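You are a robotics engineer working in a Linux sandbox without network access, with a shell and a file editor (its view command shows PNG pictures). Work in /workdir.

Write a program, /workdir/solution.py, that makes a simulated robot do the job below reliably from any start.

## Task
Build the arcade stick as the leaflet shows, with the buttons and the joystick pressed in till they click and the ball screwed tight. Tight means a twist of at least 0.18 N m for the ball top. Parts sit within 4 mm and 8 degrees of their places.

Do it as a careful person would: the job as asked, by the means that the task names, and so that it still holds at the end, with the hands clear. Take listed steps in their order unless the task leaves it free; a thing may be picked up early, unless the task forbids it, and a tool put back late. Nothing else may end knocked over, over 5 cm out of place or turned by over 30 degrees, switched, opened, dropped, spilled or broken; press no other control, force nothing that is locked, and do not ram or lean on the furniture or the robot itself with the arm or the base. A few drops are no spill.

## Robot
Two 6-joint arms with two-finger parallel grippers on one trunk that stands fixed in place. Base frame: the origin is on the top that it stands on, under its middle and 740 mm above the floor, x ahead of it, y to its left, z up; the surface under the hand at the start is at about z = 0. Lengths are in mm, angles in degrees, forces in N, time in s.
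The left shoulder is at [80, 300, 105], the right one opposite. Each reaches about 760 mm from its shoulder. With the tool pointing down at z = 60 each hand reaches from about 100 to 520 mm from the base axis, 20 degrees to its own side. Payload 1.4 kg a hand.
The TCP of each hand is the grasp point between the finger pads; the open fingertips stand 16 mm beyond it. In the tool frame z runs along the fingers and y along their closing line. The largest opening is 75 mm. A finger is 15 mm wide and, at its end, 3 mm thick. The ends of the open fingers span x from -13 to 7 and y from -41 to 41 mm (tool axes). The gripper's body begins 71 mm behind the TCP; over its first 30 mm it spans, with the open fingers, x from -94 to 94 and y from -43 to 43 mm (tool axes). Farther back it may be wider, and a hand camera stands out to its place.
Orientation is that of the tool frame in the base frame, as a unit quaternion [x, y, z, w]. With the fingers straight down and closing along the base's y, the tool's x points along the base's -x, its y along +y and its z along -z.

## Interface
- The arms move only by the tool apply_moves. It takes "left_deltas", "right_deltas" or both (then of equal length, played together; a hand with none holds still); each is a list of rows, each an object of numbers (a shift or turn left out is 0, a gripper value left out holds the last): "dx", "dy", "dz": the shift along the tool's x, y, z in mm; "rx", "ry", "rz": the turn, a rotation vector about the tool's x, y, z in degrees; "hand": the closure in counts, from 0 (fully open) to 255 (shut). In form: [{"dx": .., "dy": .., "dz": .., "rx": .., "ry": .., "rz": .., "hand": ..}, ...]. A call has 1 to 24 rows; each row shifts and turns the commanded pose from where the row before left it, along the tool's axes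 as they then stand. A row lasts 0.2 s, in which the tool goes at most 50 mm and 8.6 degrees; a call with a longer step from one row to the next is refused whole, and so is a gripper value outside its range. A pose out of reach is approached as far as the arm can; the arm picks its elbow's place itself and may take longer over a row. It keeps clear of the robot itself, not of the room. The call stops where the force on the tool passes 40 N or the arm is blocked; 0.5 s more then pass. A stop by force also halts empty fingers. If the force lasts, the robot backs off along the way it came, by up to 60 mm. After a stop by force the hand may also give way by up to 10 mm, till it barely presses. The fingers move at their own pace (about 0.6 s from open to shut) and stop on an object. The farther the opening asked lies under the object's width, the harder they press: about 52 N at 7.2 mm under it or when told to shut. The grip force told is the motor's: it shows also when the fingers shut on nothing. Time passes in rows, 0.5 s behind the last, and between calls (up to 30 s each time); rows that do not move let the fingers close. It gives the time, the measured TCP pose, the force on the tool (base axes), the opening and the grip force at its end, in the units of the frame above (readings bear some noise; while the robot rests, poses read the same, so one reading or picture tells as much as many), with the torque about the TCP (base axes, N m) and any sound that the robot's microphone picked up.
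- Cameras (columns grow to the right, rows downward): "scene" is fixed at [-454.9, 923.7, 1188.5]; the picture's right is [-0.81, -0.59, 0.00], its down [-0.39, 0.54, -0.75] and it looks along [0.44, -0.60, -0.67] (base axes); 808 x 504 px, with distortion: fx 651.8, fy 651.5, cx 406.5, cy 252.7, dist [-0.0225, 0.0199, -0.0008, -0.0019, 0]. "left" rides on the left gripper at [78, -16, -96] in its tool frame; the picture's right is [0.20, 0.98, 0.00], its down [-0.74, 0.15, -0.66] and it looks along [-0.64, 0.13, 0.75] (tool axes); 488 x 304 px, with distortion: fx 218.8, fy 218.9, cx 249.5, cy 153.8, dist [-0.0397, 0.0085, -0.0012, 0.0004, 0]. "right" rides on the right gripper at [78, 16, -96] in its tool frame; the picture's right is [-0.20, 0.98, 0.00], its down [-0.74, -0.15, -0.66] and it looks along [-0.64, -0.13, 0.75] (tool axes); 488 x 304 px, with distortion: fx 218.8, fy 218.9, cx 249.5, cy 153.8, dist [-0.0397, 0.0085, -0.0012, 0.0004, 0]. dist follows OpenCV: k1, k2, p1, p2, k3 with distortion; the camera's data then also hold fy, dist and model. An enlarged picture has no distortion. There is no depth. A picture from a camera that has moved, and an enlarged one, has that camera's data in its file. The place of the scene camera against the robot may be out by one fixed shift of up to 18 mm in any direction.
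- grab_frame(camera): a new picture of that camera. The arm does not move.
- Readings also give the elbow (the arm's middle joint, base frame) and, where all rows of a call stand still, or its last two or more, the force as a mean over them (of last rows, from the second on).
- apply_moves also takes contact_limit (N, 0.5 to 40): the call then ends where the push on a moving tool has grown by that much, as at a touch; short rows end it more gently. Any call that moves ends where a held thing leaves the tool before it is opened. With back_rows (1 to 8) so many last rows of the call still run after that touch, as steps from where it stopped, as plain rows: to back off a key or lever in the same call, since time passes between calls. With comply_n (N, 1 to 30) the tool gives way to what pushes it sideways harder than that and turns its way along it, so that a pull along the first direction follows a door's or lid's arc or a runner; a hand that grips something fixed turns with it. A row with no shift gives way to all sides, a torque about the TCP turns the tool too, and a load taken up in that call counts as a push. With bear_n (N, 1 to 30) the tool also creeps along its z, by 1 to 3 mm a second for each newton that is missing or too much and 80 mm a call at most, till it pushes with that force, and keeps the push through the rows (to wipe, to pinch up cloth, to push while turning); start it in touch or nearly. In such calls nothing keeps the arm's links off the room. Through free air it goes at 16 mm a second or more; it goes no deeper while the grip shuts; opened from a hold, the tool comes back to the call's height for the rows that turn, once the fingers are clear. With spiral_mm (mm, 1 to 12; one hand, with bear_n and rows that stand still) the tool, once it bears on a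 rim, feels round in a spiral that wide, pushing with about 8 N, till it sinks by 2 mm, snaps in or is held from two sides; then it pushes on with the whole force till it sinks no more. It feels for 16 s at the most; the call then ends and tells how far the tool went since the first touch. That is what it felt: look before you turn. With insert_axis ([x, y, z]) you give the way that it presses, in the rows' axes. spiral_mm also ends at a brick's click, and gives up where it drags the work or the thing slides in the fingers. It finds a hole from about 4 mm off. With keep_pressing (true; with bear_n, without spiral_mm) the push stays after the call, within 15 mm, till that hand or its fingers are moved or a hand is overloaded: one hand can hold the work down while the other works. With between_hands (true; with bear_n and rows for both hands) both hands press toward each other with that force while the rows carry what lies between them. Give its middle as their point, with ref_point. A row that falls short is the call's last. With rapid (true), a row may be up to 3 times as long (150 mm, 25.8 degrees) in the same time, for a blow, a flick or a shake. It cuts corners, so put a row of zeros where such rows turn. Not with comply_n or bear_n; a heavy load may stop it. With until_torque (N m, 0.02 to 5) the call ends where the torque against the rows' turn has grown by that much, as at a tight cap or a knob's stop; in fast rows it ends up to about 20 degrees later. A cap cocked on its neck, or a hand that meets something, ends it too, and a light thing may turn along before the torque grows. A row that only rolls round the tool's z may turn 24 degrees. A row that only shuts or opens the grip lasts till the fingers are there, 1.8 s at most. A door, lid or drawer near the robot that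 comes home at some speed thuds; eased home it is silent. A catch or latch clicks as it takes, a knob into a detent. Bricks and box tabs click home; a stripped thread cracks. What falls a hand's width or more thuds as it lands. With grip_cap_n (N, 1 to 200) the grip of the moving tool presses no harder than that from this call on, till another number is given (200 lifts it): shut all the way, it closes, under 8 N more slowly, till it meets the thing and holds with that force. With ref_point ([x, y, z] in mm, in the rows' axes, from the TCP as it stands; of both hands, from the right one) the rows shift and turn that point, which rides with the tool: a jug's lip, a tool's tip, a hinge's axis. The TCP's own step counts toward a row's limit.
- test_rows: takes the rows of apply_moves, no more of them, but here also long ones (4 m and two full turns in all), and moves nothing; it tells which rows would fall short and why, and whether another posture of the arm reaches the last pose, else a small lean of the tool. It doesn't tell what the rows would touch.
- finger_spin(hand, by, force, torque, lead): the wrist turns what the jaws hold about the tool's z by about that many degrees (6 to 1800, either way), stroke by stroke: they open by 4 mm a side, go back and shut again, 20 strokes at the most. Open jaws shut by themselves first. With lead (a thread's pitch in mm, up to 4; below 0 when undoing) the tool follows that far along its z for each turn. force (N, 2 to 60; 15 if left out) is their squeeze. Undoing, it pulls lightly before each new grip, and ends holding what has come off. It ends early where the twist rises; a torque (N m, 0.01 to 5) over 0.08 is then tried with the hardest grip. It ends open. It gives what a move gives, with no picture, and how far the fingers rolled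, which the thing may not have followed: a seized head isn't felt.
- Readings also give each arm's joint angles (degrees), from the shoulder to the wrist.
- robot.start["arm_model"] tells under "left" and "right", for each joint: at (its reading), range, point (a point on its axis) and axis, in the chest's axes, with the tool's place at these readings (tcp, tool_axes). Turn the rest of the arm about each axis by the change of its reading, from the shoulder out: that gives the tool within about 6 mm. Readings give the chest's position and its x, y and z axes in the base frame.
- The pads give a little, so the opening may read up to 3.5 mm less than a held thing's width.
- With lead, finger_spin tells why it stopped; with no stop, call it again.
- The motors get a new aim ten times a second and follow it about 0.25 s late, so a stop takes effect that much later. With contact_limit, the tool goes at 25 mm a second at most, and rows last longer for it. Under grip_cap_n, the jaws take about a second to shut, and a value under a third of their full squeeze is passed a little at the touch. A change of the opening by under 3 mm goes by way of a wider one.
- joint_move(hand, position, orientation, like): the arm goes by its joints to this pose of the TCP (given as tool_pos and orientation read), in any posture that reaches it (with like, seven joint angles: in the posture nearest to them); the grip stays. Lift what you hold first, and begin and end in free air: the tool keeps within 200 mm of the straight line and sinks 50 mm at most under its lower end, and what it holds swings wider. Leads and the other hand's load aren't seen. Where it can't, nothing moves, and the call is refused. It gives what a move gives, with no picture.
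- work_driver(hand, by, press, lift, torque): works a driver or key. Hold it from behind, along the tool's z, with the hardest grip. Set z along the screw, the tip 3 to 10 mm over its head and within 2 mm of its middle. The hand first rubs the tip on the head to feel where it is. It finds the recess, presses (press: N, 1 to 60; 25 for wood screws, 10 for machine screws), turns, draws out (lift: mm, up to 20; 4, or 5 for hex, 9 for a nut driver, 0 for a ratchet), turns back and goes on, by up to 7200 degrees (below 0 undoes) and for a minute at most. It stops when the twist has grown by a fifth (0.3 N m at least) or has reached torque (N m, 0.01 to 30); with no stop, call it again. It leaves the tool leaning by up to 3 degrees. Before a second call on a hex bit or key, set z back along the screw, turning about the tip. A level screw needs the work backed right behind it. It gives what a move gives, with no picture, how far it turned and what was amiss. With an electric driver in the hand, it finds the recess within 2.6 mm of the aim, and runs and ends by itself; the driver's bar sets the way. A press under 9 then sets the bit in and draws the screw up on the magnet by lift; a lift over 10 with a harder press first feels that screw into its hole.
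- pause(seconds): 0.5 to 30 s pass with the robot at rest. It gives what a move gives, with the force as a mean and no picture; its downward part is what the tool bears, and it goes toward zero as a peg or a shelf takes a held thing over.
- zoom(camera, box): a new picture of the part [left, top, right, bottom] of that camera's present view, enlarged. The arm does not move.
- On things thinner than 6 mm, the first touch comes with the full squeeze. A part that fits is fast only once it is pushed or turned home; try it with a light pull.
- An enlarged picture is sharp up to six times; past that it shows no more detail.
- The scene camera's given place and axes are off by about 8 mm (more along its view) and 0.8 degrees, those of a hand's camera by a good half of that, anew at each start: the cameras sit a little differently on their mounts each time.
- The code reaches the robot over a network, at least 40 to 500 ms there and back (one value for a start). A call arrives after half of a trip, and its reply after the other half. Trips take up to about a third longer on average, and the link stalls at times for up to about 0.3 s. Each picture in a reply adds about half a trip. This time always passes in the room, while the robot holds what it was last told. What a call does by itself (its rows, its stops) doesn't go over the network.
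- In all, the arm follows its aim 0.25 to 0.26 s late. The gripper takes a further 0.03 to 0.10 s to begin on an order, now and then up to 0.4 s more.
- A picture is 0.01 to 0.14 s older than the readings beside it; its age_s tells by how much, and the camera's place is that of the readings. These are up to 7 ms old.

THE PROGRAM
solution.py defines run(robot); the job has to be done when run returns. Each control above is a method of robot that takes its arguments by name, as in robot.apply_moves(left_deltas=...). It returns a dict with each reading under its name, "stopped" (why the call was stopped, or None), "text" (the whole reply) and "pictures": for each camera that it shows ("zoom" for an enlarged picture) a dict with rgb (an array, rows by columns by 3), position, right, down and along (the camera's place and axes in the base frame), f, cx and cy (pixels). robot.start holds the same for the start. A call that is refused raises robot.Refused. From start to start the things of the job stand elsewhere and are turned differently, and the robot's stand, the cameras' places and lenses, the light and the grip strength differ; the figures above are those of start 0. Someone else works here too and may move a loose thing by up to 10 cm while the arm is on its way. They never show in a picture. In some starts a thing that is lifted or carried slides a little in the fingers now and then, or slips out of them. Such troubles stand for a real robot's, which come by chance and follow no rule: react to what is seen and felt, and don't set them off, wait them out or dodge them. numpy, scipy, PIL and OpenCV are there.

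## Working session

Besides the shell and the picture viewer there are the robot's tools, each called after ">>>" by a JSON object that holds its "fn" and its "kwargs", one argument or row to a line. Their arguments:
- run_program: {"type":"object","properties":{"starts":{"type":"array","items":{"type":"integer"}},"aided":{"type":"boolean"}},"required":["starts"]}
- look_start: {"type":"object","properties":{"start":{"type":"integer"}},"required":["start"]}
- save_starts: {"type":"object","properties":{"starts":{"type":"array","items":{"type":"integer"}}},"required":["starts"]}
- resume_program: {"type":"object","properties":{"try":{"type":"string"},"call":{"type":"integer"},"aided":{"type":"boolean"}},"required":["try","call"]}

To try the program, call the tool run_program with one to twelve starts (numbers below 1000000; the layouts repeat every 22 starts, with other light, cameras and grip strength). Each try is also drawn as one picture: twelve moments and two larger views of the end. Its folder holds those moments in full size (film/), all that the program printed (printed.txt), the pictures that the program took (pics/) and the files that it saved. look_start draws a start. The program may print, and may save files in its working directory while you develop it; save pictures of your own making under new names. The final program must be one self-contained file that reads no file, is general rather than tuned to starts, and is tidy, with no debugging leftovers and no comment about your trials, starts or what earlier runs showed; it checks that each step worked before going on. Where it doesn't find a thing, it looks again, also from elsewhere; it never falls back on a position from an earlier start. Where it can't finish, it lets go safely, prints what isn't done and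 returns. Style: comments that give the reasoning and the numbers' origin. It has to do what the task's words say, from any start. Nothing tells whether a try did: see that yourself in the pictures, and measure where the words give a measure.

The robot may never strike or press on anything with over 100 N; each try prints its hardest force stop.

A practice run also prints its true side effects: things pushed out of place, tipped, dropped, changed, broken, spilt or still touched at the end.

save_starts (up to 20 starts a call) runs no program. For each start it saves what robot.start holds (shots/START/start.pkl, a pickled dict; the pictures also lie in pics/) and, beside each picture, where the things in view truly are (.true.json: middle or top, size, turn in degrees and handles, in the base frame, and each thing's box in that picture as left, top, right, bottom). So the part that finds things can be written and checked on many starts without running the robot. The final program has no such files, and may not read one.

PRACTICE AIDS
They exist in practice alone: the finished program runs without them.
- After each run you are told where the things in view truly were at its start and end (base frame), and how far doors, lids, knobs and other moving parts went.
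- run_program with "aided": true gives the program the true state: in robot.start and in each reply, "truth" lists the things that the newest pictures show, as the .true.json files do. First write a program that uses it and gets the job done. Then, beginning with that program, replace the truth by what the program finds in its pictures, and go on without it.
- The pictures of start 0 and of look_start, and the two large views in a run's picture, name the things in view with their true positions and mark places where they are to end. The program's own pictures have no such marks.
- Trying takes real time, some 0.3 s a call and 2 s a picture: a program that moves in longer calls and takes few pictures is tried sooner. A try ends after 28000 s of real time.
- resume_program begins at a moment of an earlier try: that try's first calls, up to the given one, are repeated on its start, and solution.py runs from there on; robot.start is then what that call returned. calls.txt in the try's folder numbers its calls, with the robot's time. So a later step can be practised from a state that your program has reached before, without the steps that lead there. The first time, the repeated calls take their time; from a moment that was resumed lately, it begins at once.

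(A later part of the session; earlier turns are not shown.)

```bash
cd /workdir; awk '/--- ball/{f=1} f{print}' runs/026_start89/notes.txt | grep -v -E "search|SETBACK| case \[" | cut -c1-125 | head -48; ls runs/026_start89/*.bin | tail -4; cat dev/m5.py; grep -h -E "^The (dust|shaft)" runs/022*/printed.txt | sort | uniq -c
```

```text
 680.4 [444] --- ball top left 1.4 True [113.6 171.3  16. ] pitch 0 tilt 0
 686.0 [447] seen [ 0.3 -2.2 -3.6] [ 1.6 -0.4 -3.6] 2.3 1.0
 690.9 [449] gripped [ 0.3 -0.4 -0.4  0.4  0.3  0.2] 32.8 F [1.2 0.1 4. ]
 696.2 [451] held 0.71 n 22 [-1.9 -1.5  2.9 -7.  12.  -0.1]
 699.6 [453] held 0.49 n 26 [-3.4 -2.1  1.2 -7.9 13.5 -0.3]
The ball top: it does not show between the fingers.
 710.6 [457] held 0.73 n 22 [-0.3  2.4 -4.5 -0.2  0.4 -0.1]
 712.5 [459] held 0.66 n 37 [ 1.2  2.2  4.7 16.3 -4.  -0.1]
 712.5 [459] seen [  0.8  -4.9  21.2  -7.6 -15.6   0.4] F [ 3.3 -0.8  1.2]
 716.8 [463] trimmed [  0.1  -0.7  12.9  -7.2 -15.6   0.2] F [ 0.4  0.1 -0.3]
 718.7 [465] sunk [ -0.5  -0.4  10.4  -6.7 -15.8   0.2] F [-1.5  2.6  4.3]
 723.9 [469] held 0.83 n 44 [-0.1  0.2  0.2  0.5 -0.1 -0. ]
 723.9 [469] seen [ 0.3  2.7 16.3 -0.8 -0.2 -0.8] F [ 1.8 -1.1  0. ]
 730.0 [475] trimmed [ 0.  -0.  15.1 -1.7 -0.5 -0.8] F [ 0.3  0.1 -0.2]
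 732.1 [477] sunk [-0.8  0.7 10.1 -0.6 -0.8 -0.8] F [-1.4  1.8  3.5]
 734.1 [480] held 0.78 n 43 [-0.1  0.  -0.3 -0.1  0.1 -0. ]
 734.1 [480] seen [-0.5  0.6 16.9 -1.4  0.3 -0.8] F [ 1.8 -0.  -0.5]
 738.2 [484] trimmed [ 1.5 -0.2 15.  -1.7 -0.5 -0.7] F [ 0.2 -0.2 -0.4]
 740.1 [486] sunk [ 1.1  0.2  9.5 -0.6 -1.  -0.7] F [-1.4  2.6  3.7]
dev: pinned 7.0356229839337265 [ 0.2  0.2 -0.3]
 748.8 [494] seated 0.00 n 0 [-0.  0.  1. -0. -0. -0.]
The ball top: it is not in its seat.
dev: gone ball top [ -16.5 -115.5   16. ] 0.0
The ball top: the left arm has no free way to [ 42. -80. 148.].
 855.9 [539] --- ball top left 3.4 True [ -16.3 -115.5   16. ] pitch 0 tilt 0
 858.7 [542] seen [ 2.   0.1 -1.2] [ 0.5 -0.1 -1.2] 2.3 0.97
 865.6 [546] gripped [ 0.1 -0.3  0.9 -0.1  0.  -0.2] 32.8 F [0.  1.1 1.6]
 870.8 [548] held 0.63 n 19 [ 0.2  6.3 -7.5  1.1  0.5  0. ]
 872.8 [550] held 0.55 n 32 [-0.3 -1.2  2.5  0.8 -0.3  0. ]
 872.8 [550] seen [ 0.5 -0.6 16.7 -0.6 -1.6  0.7] F [ 2.6 -1.1  0.5]
 875.1 [552] trimmed [-0.5 -0.1 14.7 -0.1 -1.7  0.7] F [-0.6  0.2  0.2]
 877.0 [554] sunk [ 0.1 -0.2  3.1  1.1 -3.3  0.7] F [-1.3  1.1  2.2]
dev: pinned 10.460610933599032 [ 0.3  0.  -0.1]
 886.5 [564] held 0.44 n 25 [ 1.6  3.6 -4.8 -0.2 -0.2  0. ]
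The ball top: it does not show between the fingers.
 894.2 [567] held 0.74 n 23 [-5.5 -0.1  4.8 -0.  13.7 -0. ]
 894.2 [568] held 0.79 n 37 [  3.9  -0.1  -1.6  -0.2 -13.8   0.1]
 898.8 [570] put down [317.6 279.7  -0.4] 1
 934.0 [584] --- ball top left 1.5 True [317.6 279.5  16. ] pitch 6 tilt 0
 940.3 [588] seen [-1.7 -0.8 -2.5] [ 1.3  0.3 -2.5] 2.3 0.95
dev: short 14.2 [ 0.2 -1.4 15.7] [-0.1  1.3  1.8 -4.1 -0.1 -0.1]
The ball top: the hand has met something on its way down.
 945.9 [590] --- ball top left 1.6 True [314.6 278.4  16. ] pitch 6 tilt 0
 949.7 [593] seen [ 0.8 -3.  -2.4] [ 1.1 -0.8 -2.4] 2.3 0.67
 954.7 [595] gripped [ 0.6  0.1 -1.3  0.   0.1  0.1] 32.2 F [0.2 0.6 3.7]
 958.6 [597] held 0.83 n 25 [-1.   0.8 -1.3  0.  14.5  0. ]
 962.1 [599] held 0.67 n 34 [ -0.7  -0.1   4.    0.2 -14.9  -0. ]
 962.1 [599] seen [ -0.9   1.   17.8 -12.5  -7.7   0.6] F [ 3.  -2.2  0.5]
runs/026_start89/ck_0293_seat.bin
runs/026_start89/ck_0322_seat.bin
runs/026_start89/ck_0366_seat.bin
runs/026_start89/ck_0444_seat.bin
def tell(job, what=''):
    r = job.link.call('grab_frame', camera=job.arm.side)
    print('      true', what, [(t['centre'], t['yaw'], t['tilt']) for t in r.get('truth', []) if 'ball' in t['name'] or 'case' in t['name']])

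def run(robot):
    robot = Log(robot); now = robot.start
    try:
        job, _ = load_state(robot, CHECKPOINT)
        arm = job.arm; arm.read(now); arm.aim = None
        arm.fingers(60, 4)
        home = job.bench.case @ shift(*BALL_SEAT.place) @ shift(z=1.5)
        _, q, middle = job.longest_stroke(home)
        print('range', np.degrees(q[[0, -1], 5]), np.degrees(arm.limits[:, 5]))
        stuck = False
        for stroke in range(4):
            arm.follow(q[np.abs(q - arm.q).sum(1).argmin()::-1], 38.0, 60, 2)
            arm.aim_at(arm.aim); arm.trim(middle, place_of(home) + BALL_MIDDLE * UP, across=0.9)
            arm.fingers(0, 4, grip_cap_n=15)
            for i in range(0, len(q) - 5, 3):
                arm.follow(q[i + 1:i + 4], 20.0, free=False)
                arm.read(job.link.call('pause', seconds=0.5))
                lag = (arm.aim - arm.q - arm.bias) / DEGREE
                print(stroke, i * 5, 'lag', lag, 'T', np.round(arm.torque, 2).tolist())
                if abs(lag[5]) > 2.2 or arm.torque[2] > 0.25:
                    stuck = True; break
            tell(job)
            if stuck: break
        arm.aim_at(arm.q + arm.bias)
        arm.fingers(0, 3, grip_cap_n=FIRM)
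        for torque in (0.2, 0.2, 0.3, 0.3, 0.3, 0.4, 0.4, 0.4, 0.5, 0.5, 0.5, 0.6, 0.6, 0.6, 0.8, 0.8, 0.8, 1.0, 1.0, 1.0, 1.3, 1.3):
            before = arm.tool; arm.wring(torque)
            print('wring', torque, 'gave', round(-yaw_of(arm.tool @ inverse(before)) / DEGREE, 2), 'lag', (arm.aim - arm.q - arm.bias) / DEGREE, 'q6', round(arm.q[5] / DEGREE, 1), np.round(arm.torque, 2).tolist(), arm.opening); tell(job)
            if 'crack' in job.link.heard: break
        arm.aim_at(arm.q + arm.bias)
        job.let_go(40)
    except Exception:
        traceback.print_exc(file=sys.stdout)
    finally:
        robot.save()
      8 The dust washer: the case does not show.
```

```bash
cd /workdir; wc -l src/*.py; ls runs | tail -10; ls dev
```

```text
   123 src/a_base.py
   368 src/b_arm.py
   197 src/c_vision.py
   165 src/d_models.py
   337 src/e_find.py
   182 src/f_clear.py
   239 src/g_bench.py
   167 src/h_plan.py
   187 src/i_scout.py
   383 src/j_job.py
    93 src/z_dev.py
  2441 total
022_start54
022_start55
023_start50
024_start50
025_start67
025_start72
025_start75
026_start78
026_start89
026_start94
at.py
build.py
e1.py
e2.py
e3.py
e4.py
e5.py
fake.py
fk.sh
kin0.py
lg.py
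lib.py
m1.py
m2.py
m3.py
m4.py
m5.py
main.py
replay.py
views.py
vis0.py
```

```bash
cd /workdir; cat src/j_job.py
```

```text
# ---------------------------------------------------------------- the job

TIP = np.array([0.0, 0.0, 16.0])    # between the fingertips, in the tool's frame
FIRM, GRIP, WASHER_GRIP, TURNING_GRIP = 200, 200, 30, 15   # caps on the grip; 200 lifts the cap
# The ball has to bear 0.18 N m.  The reading has up to 0.1 of the wrist's own friction in it,
# and as much again is margin.
TIGHT = 0.38
# Where a blocked part is tried next, from the place that the picture gives.
DITHER = np.array([(0, 0, 0), (0, 0, 0), (1.3, 0, 0), (-0.7, 1.2, 0), (-0.7, -1.2, 0)])


class Job(Scout):
    intent = None   # the tool's pose that the present step works toward

    def build(self):
        """Goes through the leaflet's steps; returns the seats that are not done."""
        try:
            self.calibrate()
            for seat in SEATS:
                self.persist(seat)
                self.bench.done += 1
                checkpoint(self, "seat")  # dev
        except Setback as setback:
            print(f"Giving up: {setback}.")
        self.withdraw()
        return SEATS[self.bench.done:]

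    def persist(self, seat):
        for setbacks in range(8):
            try:
                if setbacks:
                    self.recover(seat, setbacks)
                if seat not in SEATS[:self.bench.filled]:
                    if not self.load:
                        self.fetch(seat)
                    self.insert(seat)
                return self.fasten(seat)
            except Setback as setback:
                print(f"The {seat.kind.name}: {setback}.")
                self.note("SETBACK")  # dev
                if self.intent is not None:
                    self.bench.shunned.append((self.arm, self.intent))
                self.intent = None
        raise Setback(f"the {seat.kind.name} could not be fitted")

    def holds(self, kind):
        """The pads give by up to 3.5 mm, and a button is 4 mm thinner beside its flange."""
        return max(3, kind.width - 7.5) < self.arm.opening < kind.width + 3

    def let_go(self, rise):
        self.load = None
        self.lift(rise, min(self.arm.opening + 10, FULL_OPENING), 2)

    def recover(self, seat, setbacks):
        """Gets the hand into free air, and what is known back in line with what is there."""
        arm, bench = self.arm, self.bench
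        arm.bias = np.zeros(6)   # what was learnt while the hand was held back is wrong
        if self.load and not self.holds(self.load.kind):
            bench.lose(self.load.kind, place_of(arm.tool), 110)
            # Lost over its seat, it may have fallen in; the check of the seat will tell.
            bench.filled += int(apart(place_of(arm.tool), carry(bench.case, [seat.place])[0]) < 20)
            self.load = None
        if self.load:
            self.lift(50)
        else:
            self.let_go(30)
        if not bench.case_known:
            self.find_case_again()
        if self.load and setbacks % 2 == 0:
            self.put_down(seat)

    def withdraw(self):
        """Sets down what is still held and takes both hands away from the work."""
        try:
            if self.load and self.holds(self.load.kind):
                self.put_down(SEATS[self.bench.filled])
            self.let_go(20)
            headings = np.array([0, -20, 20, 40, 60])[:, None] * np.eye(6)[0] * DEGREE
            self.use(self.arms[1])
            options = parked(self.arm) + headings
            room = clearance(self.arm, options, self.bench.solids(self.arm), hand_spheres(FULL_OPENING))
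            self.travel(options[room.argmax()])
        except Setback as setback:
            print(f"The hands could not be taken away: {setback}.")

    # ---- taking a part

    def fetch(self, seat):
        """Takes up a part for this seat, by way of stopovers where no single grip will do."""
        bench, kind = self.bench, seat.kind
        for _ in range(8):
            self.search(bench.complete, bench.looks_due)
            bench.looks_due = 0
            if not self.search(lambda: bench.parts(kind), 8):
                bench.lose(kind, place_of(bench.case), 250)
                if not self.search(lambda: bench.parts(kind), 14):
                    bench.filled += 1   # it may be in its seat after all; the check of the seat will tell
                    raise Setback("it was not found")
            chosen = plan(bench, self.calibrated, seat)
            self.note("---", kind.name, chosen.arm.side, round(chosen.cost, 1), chosen.direct, chosen.part.middle, "pitch", round(180 - tilt_of(chosen.tool) / DEGREE), "tilt", round(tilt_of(chosen.part.frame) / DEGREE))  # dev
            self.use(chosen.arm)
            if self.take(chosen.part, chosen.tool):
                if chosen.direct:
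                    return
                self.put_down(seat)
        raise Setback("no grip brings it to its seat")

    def aim_grip(self, known, tool):
        """Looks closely at a part: the part, its pose as seen from here and the grip on it; None if it isn't as known."""
        bench, kind, middle, was = self.bench, known.kind, known.middle, known.frame
        self.survey()
        view = self.look(middle)
        bench.take_in(view)
        for part in bench.parts(kind):
            along = part.frame[:3, 2] @ was[:3, 2]
            if length(part.middle - middle) < 12 and (abs(along) if kind is SLEEVE else along) > 0.94:
                # Far out the arm's height is in doubt by some mm, so the part's apparent size has a say too.
                found = fit(view, part.frame, kind.pieces, [3, 3, 2.5] + [0.5 * DEGREE] * 3, 2,
                            shift(*part.middle), bench.hiding(view, part))
                self.note("seen", middle_of(kind, found.pose) - middle, middle_of(kind, found.pose) - part.middle, round(part.sharpness, 1), round(found.support, 2))  # dev
                if found.support < 0.5:
                    raise Setback("it does not show from there")
                seen = middle_of(kind, found.pose)
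                turned = wrap(yaw_of(part.frame) - yaw_of(was), np.pi) * (abs(was[2, 2]) < 0.5)
                return part, shift(*(seen - part.middle)) @ part.frame, upright(*seen, turned) @ shift(*-middle) @ tool
        return None

    def take(self, known, tool):
        """Takes up a part with this grip, unless it turns out not to be as known; tells which."""
        arm, bench, kind = self.arm, self.bench, known.kind
        self.intent = tool
        # A leaning hand looks from farther back along its fingers, so that the part stays in the picture.
        self.hover(shift(*-45 * level(tool[:3, 2])) @ tool, max(100 - tool[2, 3], 55), kind.width + JAW_ROOM)
        aimed = self.aim_grip(known, tool)
        if not aimed or not arm.solve(aimed[2])[1] or bench.askew(aimed[0], aimed[2]) > 24 * DEGREE:
            self.note("not as known")  # dev
            return False
        part, frame, tool = aimed
        arm.follow(np.vstack([arm.solve(tool)[0], climb(arm, tool, tool[2, 3] + 25)])[::-1], 14.0)
        if length(arm.force) > 9 and length(place_of(arm.tool - tool)) > 4:
            raise Setback("the hand has met something on its way down")
        arm.trim(np.zeros(3), place_of(tool), across=1.5, tries=3)
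        if length(place_of(arm.tool - tool)) > 5:
            raise Setback("the hand does not get to it")
        if kind is WASHER and not part.on_stand:
            arm.sink(TIP, tip_height(arm.tool) - frame[2, 3] + 3)   # it lies flat, so the fingertips touch down
        held = inverse(arm.tool) @ frame
        arm.fingers(0, 6, grip_cap_n=WASHER_GRIP if kind is WASHER else GRIP)
        self.note("gripped", Arm.difference(tool, arm.tool), arm.opening)  # dev
        if not self.holds(kind):
            raise Setback(f"the fingers closed to {arm.opening} mm")
        bench.loose.remove(part)
        self.load, self.intent = Load(kind, shift(y=-middle_of(kind, held)[1]) @ held), None
        return True

    def see_load(self, view, off):
        kind, held = self.load
        found = sight_load(view, kind, held, off)
        self.note("held", view, found, view.tool @ held)  # dev
        if not self.holds(kind) or found.support < 0.5:
            raise Setback("it does not show between the fingers")
        self.load = Load(kind, inverse(view.tool) @ found.pose)

    def put_down(self, seat):
        """Sets the load down on the table, as upright as the hand can hold it."""
        arm, bench, (kind, held) = self.arm, self.bench, self.load
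        tool = self.intent = plan_put_down(bench, self.calibrated, arm, seat, held)
        self.hover(tool, 70)
        self.see_load(self.look(), 4)
        self.see_load(self.look(place_of(arm.tool)), 2)
        outline = carry(tool @ self.load.held, np.vstack([piece.points for piece in kind.pieces]))
        tool = shift(z=-min(outline[:, 2].min(), tip_height(tool) - 1)) @ tool
        arm.go(shift(z=10) @ tool)
        arm.go(shift(z=-1.5) @ tool, 4.0, free=False)
        frame = arm.tool @ self.load.held
        tilt = settle(kind, frame)[0]
        middle = level(middle_of(kind, frame)) + dict(kind.fallen).get(tilt, kind.height / 2) * UP
        yaw = np.arctan2(frame[1, 2], frame[0, 2]) if tilt else yaw_of(frame)
        bench.loose.append(Part(kind, resting(kind, middle, yaw, tilt), SURE))
        self.note("put down", place_of(frame), round(tilt_of(frame) / DEGREE))  # dev
        self.intent = None
        self.let_go(40)

    # ---- bringing it into its seat

    def see_case(self, view, off):
        """The case as seen from here, which is what counts for aiming from here."""
        before = self.bench.case
        case = self.bench.sight_case(view, self.cover(view), off)
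        if case is None:
            self.bench.case_known = False
            raise Setback("the case does not show")
        self.note("case", Arm.difference(before, case))  # dev
        if apart(place_of(case), place_of(before)) > 15 or abs(wrap(yaw_of(case) - yaw_of(before))) > 6 * DEGREE:
            raise Setback("the case has been moved")
        return case

    def insert(self, seat):
        arm, bench, kind = self.arm, self.bench, seat.kind
        homes = upright(*seat.place, YAWS)
        costs = seating_costs(bench, arm, seat, bench.case @ homes @ inverse(self.load.held))
        if kind is JOYSTICK:
            costs[np.arange(len(YAWS)) % 6 > 0] = np.inf
        if costs.min() == np.inf:
            raise Setback("as it is held, it cannot be brought to its seat")
        home = homes[costs.argmin()]
        self.intent = bench.case @ home @ inverse(self.load.held)
        self.hover(self.intent, seat.entry + 20)
        view = self.look()
        self.see_load(view, 4)
        case = self.see_case(view, 5)
        self.link.heard = ""

        def offset():
            return untwist(inverse(case @ home) @ arm.tool @ self.load.held)

        for dither in DITHER:
            if length(offset()[:2]) > 4 or length(offset()[3:5]) > 4 * DEGREE or not 2 < offset()[2] - seat.entry < 9:
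                arm.go(case @ home @ shift(z=seat.entry + 5) @ inverse(self.load.held), 8.0)
            view = self.look(place_of(arm.tool @ self.load.held))
            self.see_load(view, 2)
            case = self.see_case(view, 3)
            foot, tool = place_of(self.load.held), case @ home @ inverse(self.load.held)
            self.note("seen", offset())  # dev
            arm.trim(foot, carry(case @ home, [dither + seat.rim * UP])[0], seat.entry + 3.5 - seat.rim, 0.7,
                     yaw_of(tool) if kind is JOYSTICK else None)
            self.note("trimmed", offset())  # dev
            # Stopped by a rim, the soft arm presses with about half a newton for each mm that is left.
            arm.sink(foot, offset()[2] - max(seat.stop, seat.rim - 12))
            self.note("sunk", offset())  # dev
            if length(offset()[:2]) > 8:
                raise Setback("it has slid off beside its seat")
            # The ball goes on by 4 mm only, too little to tell by its height.
            if offset()[2] < seat.rim - (1 if kind is BALL else 4.5) and (kind is not BALL or arm.pinned(foot)):
                break
            if offset()[2] < seat.entry + 2:
                arm.sink(foot, offset()[2] - seat.entry - 5)
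        else:
            raise Setback("it does not go in")
        if seat.stop < seat.rim - 12:
            arm.go(case @ home @ shift(z=seat.stop) @ inverse(self.load.held), 5.0, free=False)
            self.note("lowered", offset())  # dev
        bench.filled, self.intent = bench.filled + 1, None
        self.let_go(22 if kind in BUTTON_KINDS else 45 if kind is WASHER else 35)

    # ---- making it fast

    def check_seat(self, seat):
        """Looks from above whether the part is in its seat; returns the seat's pose as seen from there."""
        bench, kind = self.bench, seat.kind
        top = carry(bench.case, [seat.place])[0] + kind.height * UP
        if apart(place_of(self.arm.tool), top) > 25:
            tools = seat_grips(bench, seat)
            costs = np.array([pose_costs(bench, arm, tools, (seat.stop, 40), kind.width + 7) + LEANING_COSTS[:, None]
                              for arm in self.calibrated])
            number, *best = np.unravel_index(costs.argmin(), costs.shape)
            self.use(self.calibrated[number])
            self.hover(tools[tuple(best)], 50, kind.width + 10)
            self.see_case(self.look(), 5)
        view = self.look(top)
        home = self.see_case(view, 5) @ shift(*seat.place)
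        spread = [1, 1, 3] + [1 * DEGREE] * 3
        # Until it is made fast, a button stands 2 mm high and the ball 6.
        found = max((fit(view, home @ shift(z=rise), seated_pieces(seat), spread, 3 * view.sharpness(top))
                     for rise in (1, 5)), key=lambda each: each.support)
        self.note("seated", view, found, home)  # dev
        if found.support > 0.55:
            return home
        bench.filled -= 1
        hanging = fit(view, home @ shift(z=seat.rim), kind.pieces, spread, 3 * view.sharpness(top))
        if hanging.support > 0.6:
            bench.loose.append(Part(kind, hanging.pose, SURE))
        else:
            bench.lose(kind, top, 110)
        raise Setback("it is not in its seat")

    def fasten(self, seat):
        home = self.check_seat(seat)
        if seat is BALL_SEAT:
            self.screw(home)
            self.check_seat(seat)
        elif seat in SNAP_SEATS and "snap" not in self.link.heard:
            self.press_home(seat, home)

    def press_home(self, seat, home):
        """A button is pressed with the shut fingertips, the joystick by its shaft; the catches take 6 to 18 N."""
        arm, is_stick = self.arm, seat is STICK_SEAT
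        contact = place_of(home) + (JOYSTICK.grip - JOYSTICK.below + 2 if is_stick else seat.kind.height) * UP
        rotation = arm.tool[:3, :3]
        arm.go(pose(rotation, contact - rotation @ TIP), 6.0, 25 if is_stick else 0, 3, free=False)
        if is_stick:
            arm.fingers(0, 4, grip_cap_n=FIRM)
        for force in (8, 11, 14, 18, 23, 28):
            if "snap" not in self.link.heard:
                arm.press(TIP, force)
                self.note("pressed", np.r_[carry(arm.tool, [TIP])[0] - contact, 0, 0, 0], force)  # dev
        arm.aim = None
        self.lift(40, 25, 2) if is_stick else self.lift(15)
        if "snap" not in self.link.heard:
            raise Setback("it has not clicked")

    # ---- the ball

    def sweep(self, arm, frame, held):
        """Postures that turn a held part clockwise about its axis, 5 degrees each, and which of them will do."""
        q, found = arm.solve(frame @ upright(0, 0, 0, -np.arange(72) * 5 * DEGREE) @ inverse(held))
        room = clearance(arm, q, self.bench.solids(arm), hand_spheres(BALL.width + 25))
        return q, found & (arm.range_left(q) > 2 * DEGREE) & (q[:, 2] > 28 * DEGREE) & (room > 2)

    def stroke(self, postures):
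        """Turns the ball through these postures, or till it resists.  Returns how many it has passed.

        The light grip slips at about 0.3 N m, so the stroke cannot strip the thread or turn the case.
        """
        arm = self.arm
        try:
            arm.follow(postures, 38.0, free=False, until_torque=0.25, grip_cap_n=TURNING_GRIP)
        except Setback as stop:
            self.note("stroke", stop)  # dev
            arm.anchor()
        return np.abs(postures - arm.q).sum(1).argmin()

    def longest_stroke(self, home):
        best = (-np.inf,)
        for arm in self.calibrated:
            # The wrist's dead sector points at the arm's base; the sweep begins there.
            away = np.arctan2(*(place_of(home) - arm.base)[1::-1])
            frame = upright(*place_of(home), away + np.pi)
            for tool, leaning in zip(grips_on(BALL, frame, np.zeros(1))[:, 0], LEANING_COSTS):
                q, good = self.sweep(arm, frame, inverse(tool) @ frame)
                numbers = np.flatnonzero(good)
                run = max(np.split(numbers, np.flatnonzero(np.diff(numbers) > 1) + 1), key=len)
                worth = len(run) - 2 * leaning + 5 * (arm is self.arm)
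                if len(run) > 10 and worth > best[0]:
                    best = (worth, arm, q[run], carry(inverse(tool), [place_of(frame) + BALL_MIDDLE * UP])[0])
        if len(best) == 1:
            raise Setback("no hand can turn it")
        return best[1:]

    def screw(self, home):
        """Turns the ball down stroke by stroke, about six and a half turns, till it is tight."""
        home = home @ shift(z=2.5)   # halfway down the thread
        arm, q, middle = self.longest_stroke(home)
        if arm is not self.arm:
            self.use(arm)
            self.hover(arm.tool_for(q[len(q) // 2]), 50, BALL.width + 25)
            home = self.see_case(self.look(), 5) @ shift(*BALL_SEAT.place) @ shift(z=2.5)
            arm, q, middle = self.longest_stroke(home)
        self.hover(arm.tool_for(q[0]), 35, BALL.width + 25)
        arm.go(arm.tool_for(q[0]))
        turned, resisted = 0, False
        while turned < 9 * 72:
            arm.aim_at(arm.aim)
            arm.trim(middle, place_of(home) + BALL_MIDDLE * UP, across=0.9)
            arm.fingers(0, 4, grip_cap_n=TURNING_GRIP)
            if not self.holds(BALL):
                raise Setback("the fingers have missed it")
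            # Tested here, at a stroke's start, the wrist has all its range left for twisting.
            if (resisted or turned > 5.5 * 72) and self.tighten():
                return self.let_go(40)
            reached = self.stroke(q[np.abs(q - arm.q).sum(1).argmin():])
            turned, resisted = turned + max(reached, 10), np.abs(q[-1] - arm.q).max() > 10 * DEGREE
            self.note("stroke", np.r_[carry(arm.tool, [middle])[0] - place_of(home) - BALL_MIDDLE * UP, 0, 0, 0], reached * 5, turned * 5, arm.torque, arm.opening)  # dev
            arm.follow(q[np.abs(q - arm.q).sum(1).argmin()::-1], 38.0, BALL.width + 25, 2)
        raise Setback("it does not get tight")

    def tighten(self):
        """Twists the ball with a firm grip, a few degrees at a time, till it has borne TIGHT three times running."""
        arm, borne = self.arm, []
        arm.fingers(0, 3, grip_cap_n=FIRM)
        while len(borne) < 20:
            # The pads and the thread creep, so about two thirds of what is asked are left to read.
            borne.append(arm.wring(2 * TIGHT))
            self.note("wrung", np.round(arm.torque, 2).tolist(), arm.opening, round(arm.q[5] / DEGREE, 1))  # dev
            if borne[-1] < TIGHT / 2 or min(([0, 0] + borne)[-3:]) >= TIGHT:
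                break
        arm.aim_at(arm.q + arm.bias)
        return min(borne[-3:]) >= TIGHT and self.holds(BALL)


def run(robot):
    undone = Job(robot).build()
    print("Not done: " + ", ".join(seat.kind.name for seat in undone) if undone else "The arcade stick is built.")
```

```bash
cd /workdir; cat src/a_base.py src/b_arm.py
```

```text
"""Builds the arcade stick that the leaflet shows.

Lengths are in mm, forces in N and angles in radians unless a comment says otherwise.
A pose is a 4 x 4 matrix.  A part's frame has its origin in the middle of its foot; the
case's frame has it in the middle of the top plate, x along the long side.
"""
import itertools
from collections import namedtuple
from dataclasses import dataclass

import cv2
import numpy as np
from scipy.optimize import least_squares
from scipy.spatial.transform import Rotation

DEGREE = np.pi / 180
UP = np.array([0.0, 0.0, 1.0])


class Setback(Exception):
    """A step did not work out; the job can go on after a new look."""


class Refusal(Setback):
    """The robot has refused a call, and nothing has moved."""


# ---------------------------------------------------------------- geometry

def turn(vector):
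    vector = np.array(vector, float)
    return Rotation.from_rotvec(vector.reshape(-1, 3)).as_matrix().reshape(vector.shape + (3,))


def turn_vector(matrix):
    return Rotation.from_matrix(matrix.reshape(-1, 3, 3)).as_rotvec().reshape(matrix.shape[:-1])


def pose(rotation, position):
    rotation, position = np.asarray(rotation, float), np.asarray(position, float)
    result = np.zeros(np.broadcast_shapes(rotation.shape[:-2], position.shape[:-1]) + (4, 4))
    result[..., :3, :3], result[..., :3, 3], result[..., 3, 3] = rotation, position, 1
    return result


def inverse(frame):
    return np.linalg.inv(frame)


def shift(x=0.0, y=0.0, z=0.0):
    return pose(np.eye(3), (x, y, z))


def upright(x, y, z=0.0, yaw=0.0):
    return pose(turn(np.multiply.outer(yaw, UP)), np.stack(np.broadcast_arrays(x, y, z), -1))


def twist(step):
    """The pose for a shift and a rotation vector."""
    return pose(turn(step[..., 3:6]), step[..., :3])


def untwist(frame):
    return np.concatenate([frame[..., :3, 3], turn_vector(frame[..., :3, :3])], -1)


def carry(frame, points):
    return np.asarray(points, float) @ np.swapaxes(frame[..., :3, :3], -1, -2) + frame[..., None, :3, 3]


def place_of(frame):
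    return frame[..., :3, 3]


def yaw_of(frame):
    """Told by the y axis, which stays level on a leaning hand and on a part that has fallen over."""
    return np.arctan2(-frame[..., 0, 1], frame[..., 1, 1])


def tilt_of(frame):
    return np.arccos(np.clip(frame[..., 2, 2], -1, 1))


def length(vector):
    return np.linalg.norm(vector, axis=-1)


def apart(first, second):
    """The level distance between two points."""
    return length((first - second)[..., :2])


def unit(vector):
    return vector / np.maximum(length(vector), 1e-9)[..., None]


def level(vector):
    return vector * np.array([1.0, 1.0, 0.0])


def wrap(angle, period=2 * np.pi):
    return (angle + period / 2) % period - period / 2


def hand_turn(yaw, pitch):
    """Fingers down, the camera looking along `yaw`, the tips swung that way by `pitch`."""
    swing = turn(np.multiply.outer(pitch, [0, -1, 0]))
    return turn(np.multiply.outer(yaw, UP)) @ swing @ np.diag([-1.0, 1.0, -1.0])


def ring(radius, z=0.0, count=48):
    angle = np.arange(count) * 2 * np.pi / count
    return np.column_stack([radius * np.cos(angle), radius * np.sin(angle), np.full(count, z)])


def drum(radius, low, high):
    return np.vstack([ring(radius, low), ring(radius, high)])


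def block(*axes):
    return np.array(list(itertools.product(*axes)), float)


# ---------------------------------------------------------------- the arm

# Measured on this kind of arm: the motors' stiffness (N m/rad) and how far the aim
# has to lead a joint before its friction lets go.
STIFFNESS = np.array([80.0, 80.0, 80.0, 10.0, 10.0, 10.0])
FRICTION = np.array([0.35, 1.0, 0.8, 0.55, 0.55, 0.55]) * DEGREE
# The joints' true angles differ from their readings by an offset, a sag under the
# arm's weight (per N m) and play in the gears.  These are the usual values and their
# spread; the calibration finds the present ones.
USUAL_ERRORS = np.array([[0, 0, 0, 0, 0, 0],
                         [0, 0.06, 0.12, 0.4, 0.7, 0],
                         [0.1, 0.05, 0.05, 0.08, 0.08, 0.15]]) * DEGREE
ERROR_SPREAD = np.array([[2.5, 2.5, 2.5, 2.5, 2.5, 2.5],
                         [0.001, 0.05, 0.06, 0.25, 0.25, 0.001],
                         [0.06, 0.04, 0.04, 0.06, 0.06, 0.15]]) * DEGREE
# The arm's foot may also stand off its place and lean (three shifts, three turns).
USUAL_FOOT = np.array([0, 0, 0, 0, -0.8 * DEGREE, 0])
FOOT_SPREAD = np.array([10, 4, 3, 0.5 * DEGREE, 0.5 * DEGREE, 1e-4])
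# Rough masses (kg) of the links behind joints 2 to 6, only for the shape of the sag.
LINK_MASSES = np.array([1.3, 1.0, 0.45, 0.4, 0.7])
# An aim beyond a joint's range is clipped and so lost track of; friction lead and
# the controller's scatter need this much room.
LIMIT_ROOM = 2.5 * DEGREE
FULL_OPENING = 75.0


class Link:
    """The robot's controls.  A refusal becomes a Setback, and sounds are kept till they are cleared."""

    def __init__(self, robot):
        self.robot, self.start, self.heard = robot, robot.start, ""

    def call(self, control, **arguments):
        try:
            reply = getattr(self.robot, control)(**arguments)
        except self.robot.Refused as refusal:
            raise Refusal(f"{control} was refused: {refusal}") from None
        self.heard += f" {reply.get('heard') or ''}"
        return reply


class Arm:
    """One arm, steered joint by joint.

    The robot only takes steps of a commanded pose and never tells that pose, so it is
    set once by joint_move and from then on kept here as the joint angles `aim`.
    """

    def __init__(self, link, side):
        self.link, self.side = link, side
        model = link.start["arm_model"][side]
        chest = np.array(link.start["chest position"], float)
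        self.used = [i for i, (low, high) in enumerate(model["range"]) if low < high]
        self.at = np.radians(model["at"])[self.used]
        self.limits = np.radians(model["range"])[self.used].T
        self.points = np.array(model["point"])[self.used] + chest
        self.axes = unit(np.array(model["axis"])[self.used])
        rotation = Rotation.from_matrix(np.transpose(model["tool_axes"])).as_matrix()
        self.tool_at = pose(rotation, model["tcp"] + chest)
        self.screws = np.zeros((6, 4, 4))
        self.screws[:, :3, :3] = np.cross(np.eye(3), self.axes[:, None])
        self.screws[:, :3, 3] = np.cross(self.points, self.axes)
        self.base = self.points[0]
        self.sense = np.sign(self.axes[0, 2])   # the arms are mirrored: joint 1 counts inward on both
        self.room_outside = side == "left"      # on the right there may be a wall close by
        self.errors, self.foot = USUAL_ERRORS.copy(), np.eye(4)
        self.given_mount = inverse(self.tool_at) @ camera_pose(link.start["pictures"][side])
        self.mount = self.given_mount
        self.aim = None
        self.bias = np.zeros(6)   # the part of aim minus reading that is not friction
        self.way = np.zeros(6)    # -1 to 1: on which side of its play each gear stands
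        self.q = self.at
        self.read(link.start)

    # ---- kinematics; all of it also works on stacks of postures

    def links(self, q):
        """How each link has moved from the model's posture."""
        angle = (q - self.at)[..., None, None]
        steps = np.eye(4) + np.sin(angle) * self.screws + (1 - np.cos(angle)) * (self.screws @ self.screws)
        for i in range(1, 6):
            steps[..., i, :, :] = steps[..., i - 1, :, :] @ steps[..., i, :, :]
        return steps

    def nominal(self, q):
        return self.links(q)[..., 5, :, :] @ self.tool_at

    def chain(self, q):
        """The tool's pose and each joint's axis and point."""
        links = self.links(q)
        axes = np.einsum("...ij,...j->...i", links[..., :3, :3], self.axes)
        points = np.einsum("...ij,...j->...i", links[..., :3, :3], self.points) + place_of(links)
        return links[..., 5, :, :] @ self.tool_at, axes, points

    def jacobian(self, q):
        tool, axes, points = self.chain(q)
        columns = np.concatenate([np.cross(axes, place_of(tool)[..., None, :] - points), axes], -1)
        return tool, np.swapaxes(columns, -1, -2)

    def moments(self, q):
        """The weight's moment about each joint, in N m."""
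        tool, axes, points = self.chain(q)
        hand = carry(tool, [[-38, 0, -110]])
        centres = np.concatenate([(points[..., 1:3, :] + points[..., 2:4, :]) / 2, points[..., 4:, :], hand], -2)
        levers = centres[..., None, :, :] - points[..., :, None, :]
        borne = np.triu(np.ones((6, 5)), -1) * LINK_MASSES * 9.81e-3
        return (np.cross(np.einsum("...jmk,jm->...jk", levers, borne), -UP) * axes).sum(-1)

    def bend(self, q, way=0.0, errors=None):
        """True minus read joint angles."""
        offset, sag, play = self.errors if errors is None else errors
        return offset + sag * self.moments(q) - play * way

    def tool_for(self, q, way=0.0):
        return self.foot @ self.nominal(q + self.bend(q, way))

    def true_chain(self, q, way=0.0):
        tool, axes, points = self.chain(q + self.bend(q, way))
        return self.foot @ tool, axes @ self.foot[:3, :3].T, carry(self.foot, points)

    @property
    def tool(self):
        return self.tool_for(self.q, self.way)

    def solve(self, targets):
        """Joint readings that truly put the tool at these poses, and whether they exist."""
        targets = inverse(self.foot) @ targets
        wrist = carry(targets, [[-44, 0, -166]])[..., 0, :] - self.base
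        heading = np.arctan2(wrist[..., 1], wrist[..., 0])
        q = np.zeros(heading.shape + (6,)) + np.array([0, 15, 90, 60, 90, 0]) * DEGREE
        q[..., 0] = self.sense * heading
        q[..., 5] = self.sense * wrap(heading - yaw_of(targets))
        weight = np.array([1, 1, 1, 200, 200, 200])   # a radian counts as the hand's length
        for _ in range(16):
            tool, jacobian = self.jacobian(q)
            miss = weight * self.difference(tool, targets)
            jacobian = jacobian * weight[:, None]
            across = np.swapaxes(jacobian, -1, -2)
            step = np.linalg.solve(across @ jacobian + 9 * np.eye(6), across @ miss[..., None])[..., 0]
            q = q + step / np.maximum(1, np.abs(step).max(-1, keepdims=True) / 0.4)
        q = q - self.bend(q - self.bend(q))
        return q, (length(miss) < 0.1) & (self.range_left(q) > 0)

    @staticmethod
    def difference(start, end):
        rotation = end[..., :3, :3] @ np.swapaxes(start[..., :3, :3], -1, -2)
        return np.concatenate([place_of(end) - place_of(start), turn_vector(rotation)], -1)

    def range_left(self, q):
        room = np.minimum(q - self.limits[0], self.limits[1] - q).min(-1) - LIMIT_ROOM
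        return np.minimum(room, q[..., 2] - 15 * DEGREE)   # a straight elbow cannot be steered

    # ---- readings

    def read(self, reply):
        def value(name):
            return np.array(reply[self.side + "_" + name], float)

        # The angles are told to 0.1 degree (0.7 mm at the tool), the tool's place to
        # 0.1 mm: weigh each by its rounding.
        q = np.radians(value("joint angles")[self.used])
        told = pose(Rotation.from_quat(value("orientation")).as_matrix(), value("tool_pos"))
        tool, jacobian = self.jacobian(q)
        weight = np.array([1, 1, 1, 80, 80, 80]) / 0.05
        system = np.vstack([jacobian * weight[:, None], np.eye(6) / (0.03 * DEGREE)])
        q = q + np.linalg.lstsq(system, np.r_[weight * self.difference(tool, told), np.zeros(6)], rcond=None)[0]
        self.arrive(q)
        self.opening = float(value("opening"))
        self.force = value("mean force" if self.side + "_mean force" in reply else "force")
        self.torque = value("torque")
        return reply

    def read_picture(self, picture):
        """The arm creeps on by a mm or two after a move; a picture's data tell where it has got to."""
        tool, jacobian = self.jacobian(self.q)
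        miss = self.difference(tool, camera_pose(picture) @ inverse(self.given_mount))
        self.arrive(self.q + np.linalg.solve(jacobian, miss))
        return picture

    def arrive(self, q):
        self.way = np.clip(self.way + (q - self.q) / (0.2 * DEGREE), -1, 1)
        self.q = q

    # ---- motion

    def move(self, control, **arguments):
        """Makes a call that moves the arm.  Till it has run to its end, the commanded pose is unknown."""
        self.aim = None
        reply = self.read(self.link.call(control, **arguments))
        if reply["stopped"]:
            raise Setback(f"the {self.side} arm was stopped: {reply['stopped']}")
        if "out of reach" in reply["text"]:
            raise Setback(f"the {self.side} arm has fallen short")

    def aim_at(self, aim):
        """Sets the commanded pose outright."""
        aim = np.clip(aim, self.limits[0] + DEGREE / 2, self.limits[1] - DEGREE / 2)
        target = self.nominal(aim)
        self.move("joint_move", hand=self.side, position=place_of(target).tolist(),
                  orientation=Rotation.from_matrix(target[:3, :3]).as_quat().tolist())
        self.aim = aim

    def anchor(self):
        """Makes the commanded pose known again, without moving the arm."""
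        if self.aim is not None:
            return
        try:
            self.aim_at(self.q + self.bias)
        except Refusal:
            # The arm stands at the edge of what the robot allows; a step toward the middle of its reach leaves it.
            out = level(place_of(self.tool) - self.base)
            self.play(np.r_[12 * (np.sign(300 - length(out)) * unit(out) + UP) @ self.tool[:3, :3], 0, 0, 0][None])
            self.aim_at(self.q + self.bias)

    def play(self, steps, opening=None, **options):
        rows = [dict(zip(("dx", "dy", "dz", "rx", "ry", "rz"), np.r_[step[:3], np.degrees(step[3:])].tolist()))
                for step in steps.round(9)]
        if opening is not None:
            rows[0]["hand"] = int(round(255 * (1 - np.clip(opening / FULL_OPENING, 0, 1))))
        for first in range(0, len(rows), 24):
            self.move("apply_moves", **{self.side + "_deltas": rows[first:first + 24]}, **options)

    def send(self, aims, opening=None, **options):
        """Plays these aims, a row each (more where a step is too long for one)."""
        path = [self.aim]
        for aim in np.clip(aims, self.limits[0] + DEGREE / 2, self.limits[1] - DEGREE / 2):
            for count in itertools.count(1):
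                part = np.linspace(path[-1], aim, count + 1)
                steps = self.steps(part)
                if length(steps[:, :3]).max() < 49 and length(steps[:, 3:]).max() < 8.5 * DEGREE:
                    break
            path += list(part[1:])
        self.play(self.steps(np.array(path)), opening, **options)
        self.aim = path[-1]

    def steps(self, path):
        tools = self.nominal(path)
        return untwist(inverse(tools[:-1]) @ tools[1:])

    def follow(self, postures, pace=30.0, opening=None, wait=0, free=True, **options):
        """Goes through these postures at `pace` mm a row, leading each joint by its friction.

        It first waits so many rows for the fingers.  A move that isn't `free` may be held back.
        """
        self.anchor()
        path = np.vstack([self.q, postures])
        steps = self.steps(path)
        # 4.5 mm count as a degree, so that turns of the hand take their time too.
        spans = np.maximum.reduce([length(steps[:, :3]), length(steps[:, 3:]) * 260,
                                   np.abs(np.diff(path, axis=0)).max(1) * 200])
        along = np.r_[0, np.cumsum(spans + 1e-6)]
        count = int(np.ceil(along[-1] / pace)) + (2 if along[-1] > 8 else 0)
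        speed = np.minimum(np.minimum(np.arange(count) + 1.0, count - np.arange(count) - 0.5), 2.0)
        marks = np.r_[0, np.cumsum(speed)] / speed.sum() * along[-1]
        path = np.column_stack([np.interp(marks, along, joint) for joint in path.T])
        lead, aims = np.clip(self.aim - self.q - self.bias, -FRICTION, FRICTION), []
        for before, after in zip(path, path[1:]):
            lead = np.where(np.abs(after - before) > 0.03 * DEGREE, np.sign(after - before) * FRICTION, lead)
            aims.append(after + self.bias + lead)
        self.send([self.aim] * wait + aims + aims[-1:], opening, **options)
        short = length(place_of(self.nominal(path[-1]) - self.nominal(self.q)))
        if free and short > 10: print("dev: short", round(short, 1), self.force, np.degrees(path[-1] - self.q))  # dev
        # Friction alone leaves up to about 10 mm.
        if free and short > 16:
            self.aim = None
            raise Setback(f"the {self.side} arm is held back")
        # Each row adds a little scatter to the robot's own aim; where the joints end tells of it.
        moved = free & (np.abs(path[-1] - path[max(0, count - 2)]) > 0.4 * DEGREE)
        self.aim = self.aim - np.where(moved, 0.5 * np.clip(path[-1] - self.q, -DEGREE, DEGREE), 0)

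    def line(self, target, start=None):
        """Postures along the straight way to a pose of the tool, or None."""
        start = self.tool if start is None else start
        step = self.difference(start, target)
        share = np.linspace(0, 1, int(max(length(step[:3]), 200 * length(step[3:])) / 12) + 2)[1:, None]
        q, found = self.solve(pose(turn(share * step[3:]) @ start[:3, :3], place_of(start) + share * step[:3]))
        return q if found[-1] and found.mean() > 0.6 else None

    def go(self, target, pace=14.0, opening=None, wait=0, free=True):
        postures = self.line(target)
        if postures is None:
            raise Setback(f"the {self.side} arm cannot reach {place_of(target).round()}")
        self.follow(postures, pace, opening, wait, free)

    def fingers(self, opening, rows=3, **options):
        self.anchor()
        self.send([self.aim] * rows, opening, **options)

    def nudge(self, step, learn=True):
        """Turns some joints by a little, while the others rest inside their friction.

        Rows scatter by about 1 mm; joint_move repeats to a third of that.
        """
        side = np.sign(step)
        self.aim_at(self.q + step + self.bias + side * FRICTION)
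        self.read(self.link.call("pause", seconds=0.5))   # the wrist creeps for that long
        if learn:
            seen = np.clip(self.aim - self.q - side * FRICTION, -1.5 * DEGREE, 1.5 * DEGREE)
            self.bias = np.where(side != 0, seen, self.bias)

    def levers(self, point):
        """Where a point that rides with the tool is, and how each joint moves it (a row each)."""
        tool, axes, points = self.true_chain(self.q, self.way)
        here = carry(tool, [point])[0]
        return here, np.cross(axes, here - points)

    def sink(self, point, depth, learn=False):
        """Lowers a point of the tool by the shoulder alone, which moves it nearly straight down."""
        self.nudge(np.eye(6)[1] * -depth / self.levers(point)[1][1, 2], learn)

    def trim(self, point, goal, above=0.0, across=0.45, yaw=None, tries=5):
        """Holds a point of the tool so high above `goal` that sinking brings it there.

        The two wrist joints do it, at the cost of a quarter degree of tilt for each mm:
        they are the ones that can make small steps.
        """
        for _ in range(tries):
            here, levers = self.levers(point)
            step = np.zeros(6)
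            if yaw is not None:
                step[5] = self.sense * wrap(yaw_of(self.tool) - yaw)
                step[5] *= abs(step[5]) > 0.25 * DEGREE
            step[[1, 3, 4]] = np.linalg.solve(levers[[1, 3, 4]].T, goal - here - levers[5] * step[5])
            step[1] += above / levers[1, 2]
            effect = length(levers * step[:, None])
            step[:5] *= (effect > [0, 1.4, 0, across, across, 0])[:5]
            if not step.any():
                return
            if max(effect[3], effect[4]) > 4:
                miss = np.r_[goal + above * UP - here, 0, 0, 0]
                step = np.linalg.lstsq(self.jacobian(self.q)[1], miss, rcond=None)[0]
                step *= np.abs(step) > 0.1 * DEGREE
            self.nudge(step)

    def lead_for(self, point, force, torque=np.zeros(3)):
        """How far the aim has to lead each joint for a point of the tool to push and twist so hard.

        Led by just that, the soft wrist doesn't swerve.
        """
        axes = self.true_chain(self.q, self.way)[1]
        return (self.levers(point)[1] @ force / 1000 + axes @ torque) / STIFFNESS

    def press(self, point, force, rows=3):
        """Pushes straight down at a point that already touches, the force growing evenly."""
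        self.anchor()
        goal = self.q + self.bias + self.lead_for(point, -force * UP) + np.eye(6)[1] * FRICTION
        self.send(list(np.linspace(self.aim, goal, rows + 1)[1:]) + [goal])

    def pinned(self, point):
        """Whether something holds a point of the tool from the sides, as a stud holds what sits on it.

        The wrist is led 6 mm one way and 12 back, with 3 N at the most.
        """
        places, per_mm = [], np.eye(6)[4] / length(self.levers(point)[1][4])
        for step in (6, -12):
            self.nudge(step * per_mm, False)
            places.append(self.levers(point)[0])
        print("dev: pinned", apart(*places), self.force)  # dev
        self.nudge(apart(*places) / 2 * per_mm, False)
        return apart(*places) < 7.5

    def wring(self, torque):
        """Twists clockwise about the upright, with that torque at most; returns what the thing bears at rest."""
        lead = self.lead_for(np.zeros(3), np.zeros(3), -torque * UP)
        lead[5] += np.sign(lead[5]) * FRICTION[5]
        self.aim_at(self.q + self.bias + lead)
        self.read(self.link.call("pause", seconds=0.5))
        return self.torque[2]
```

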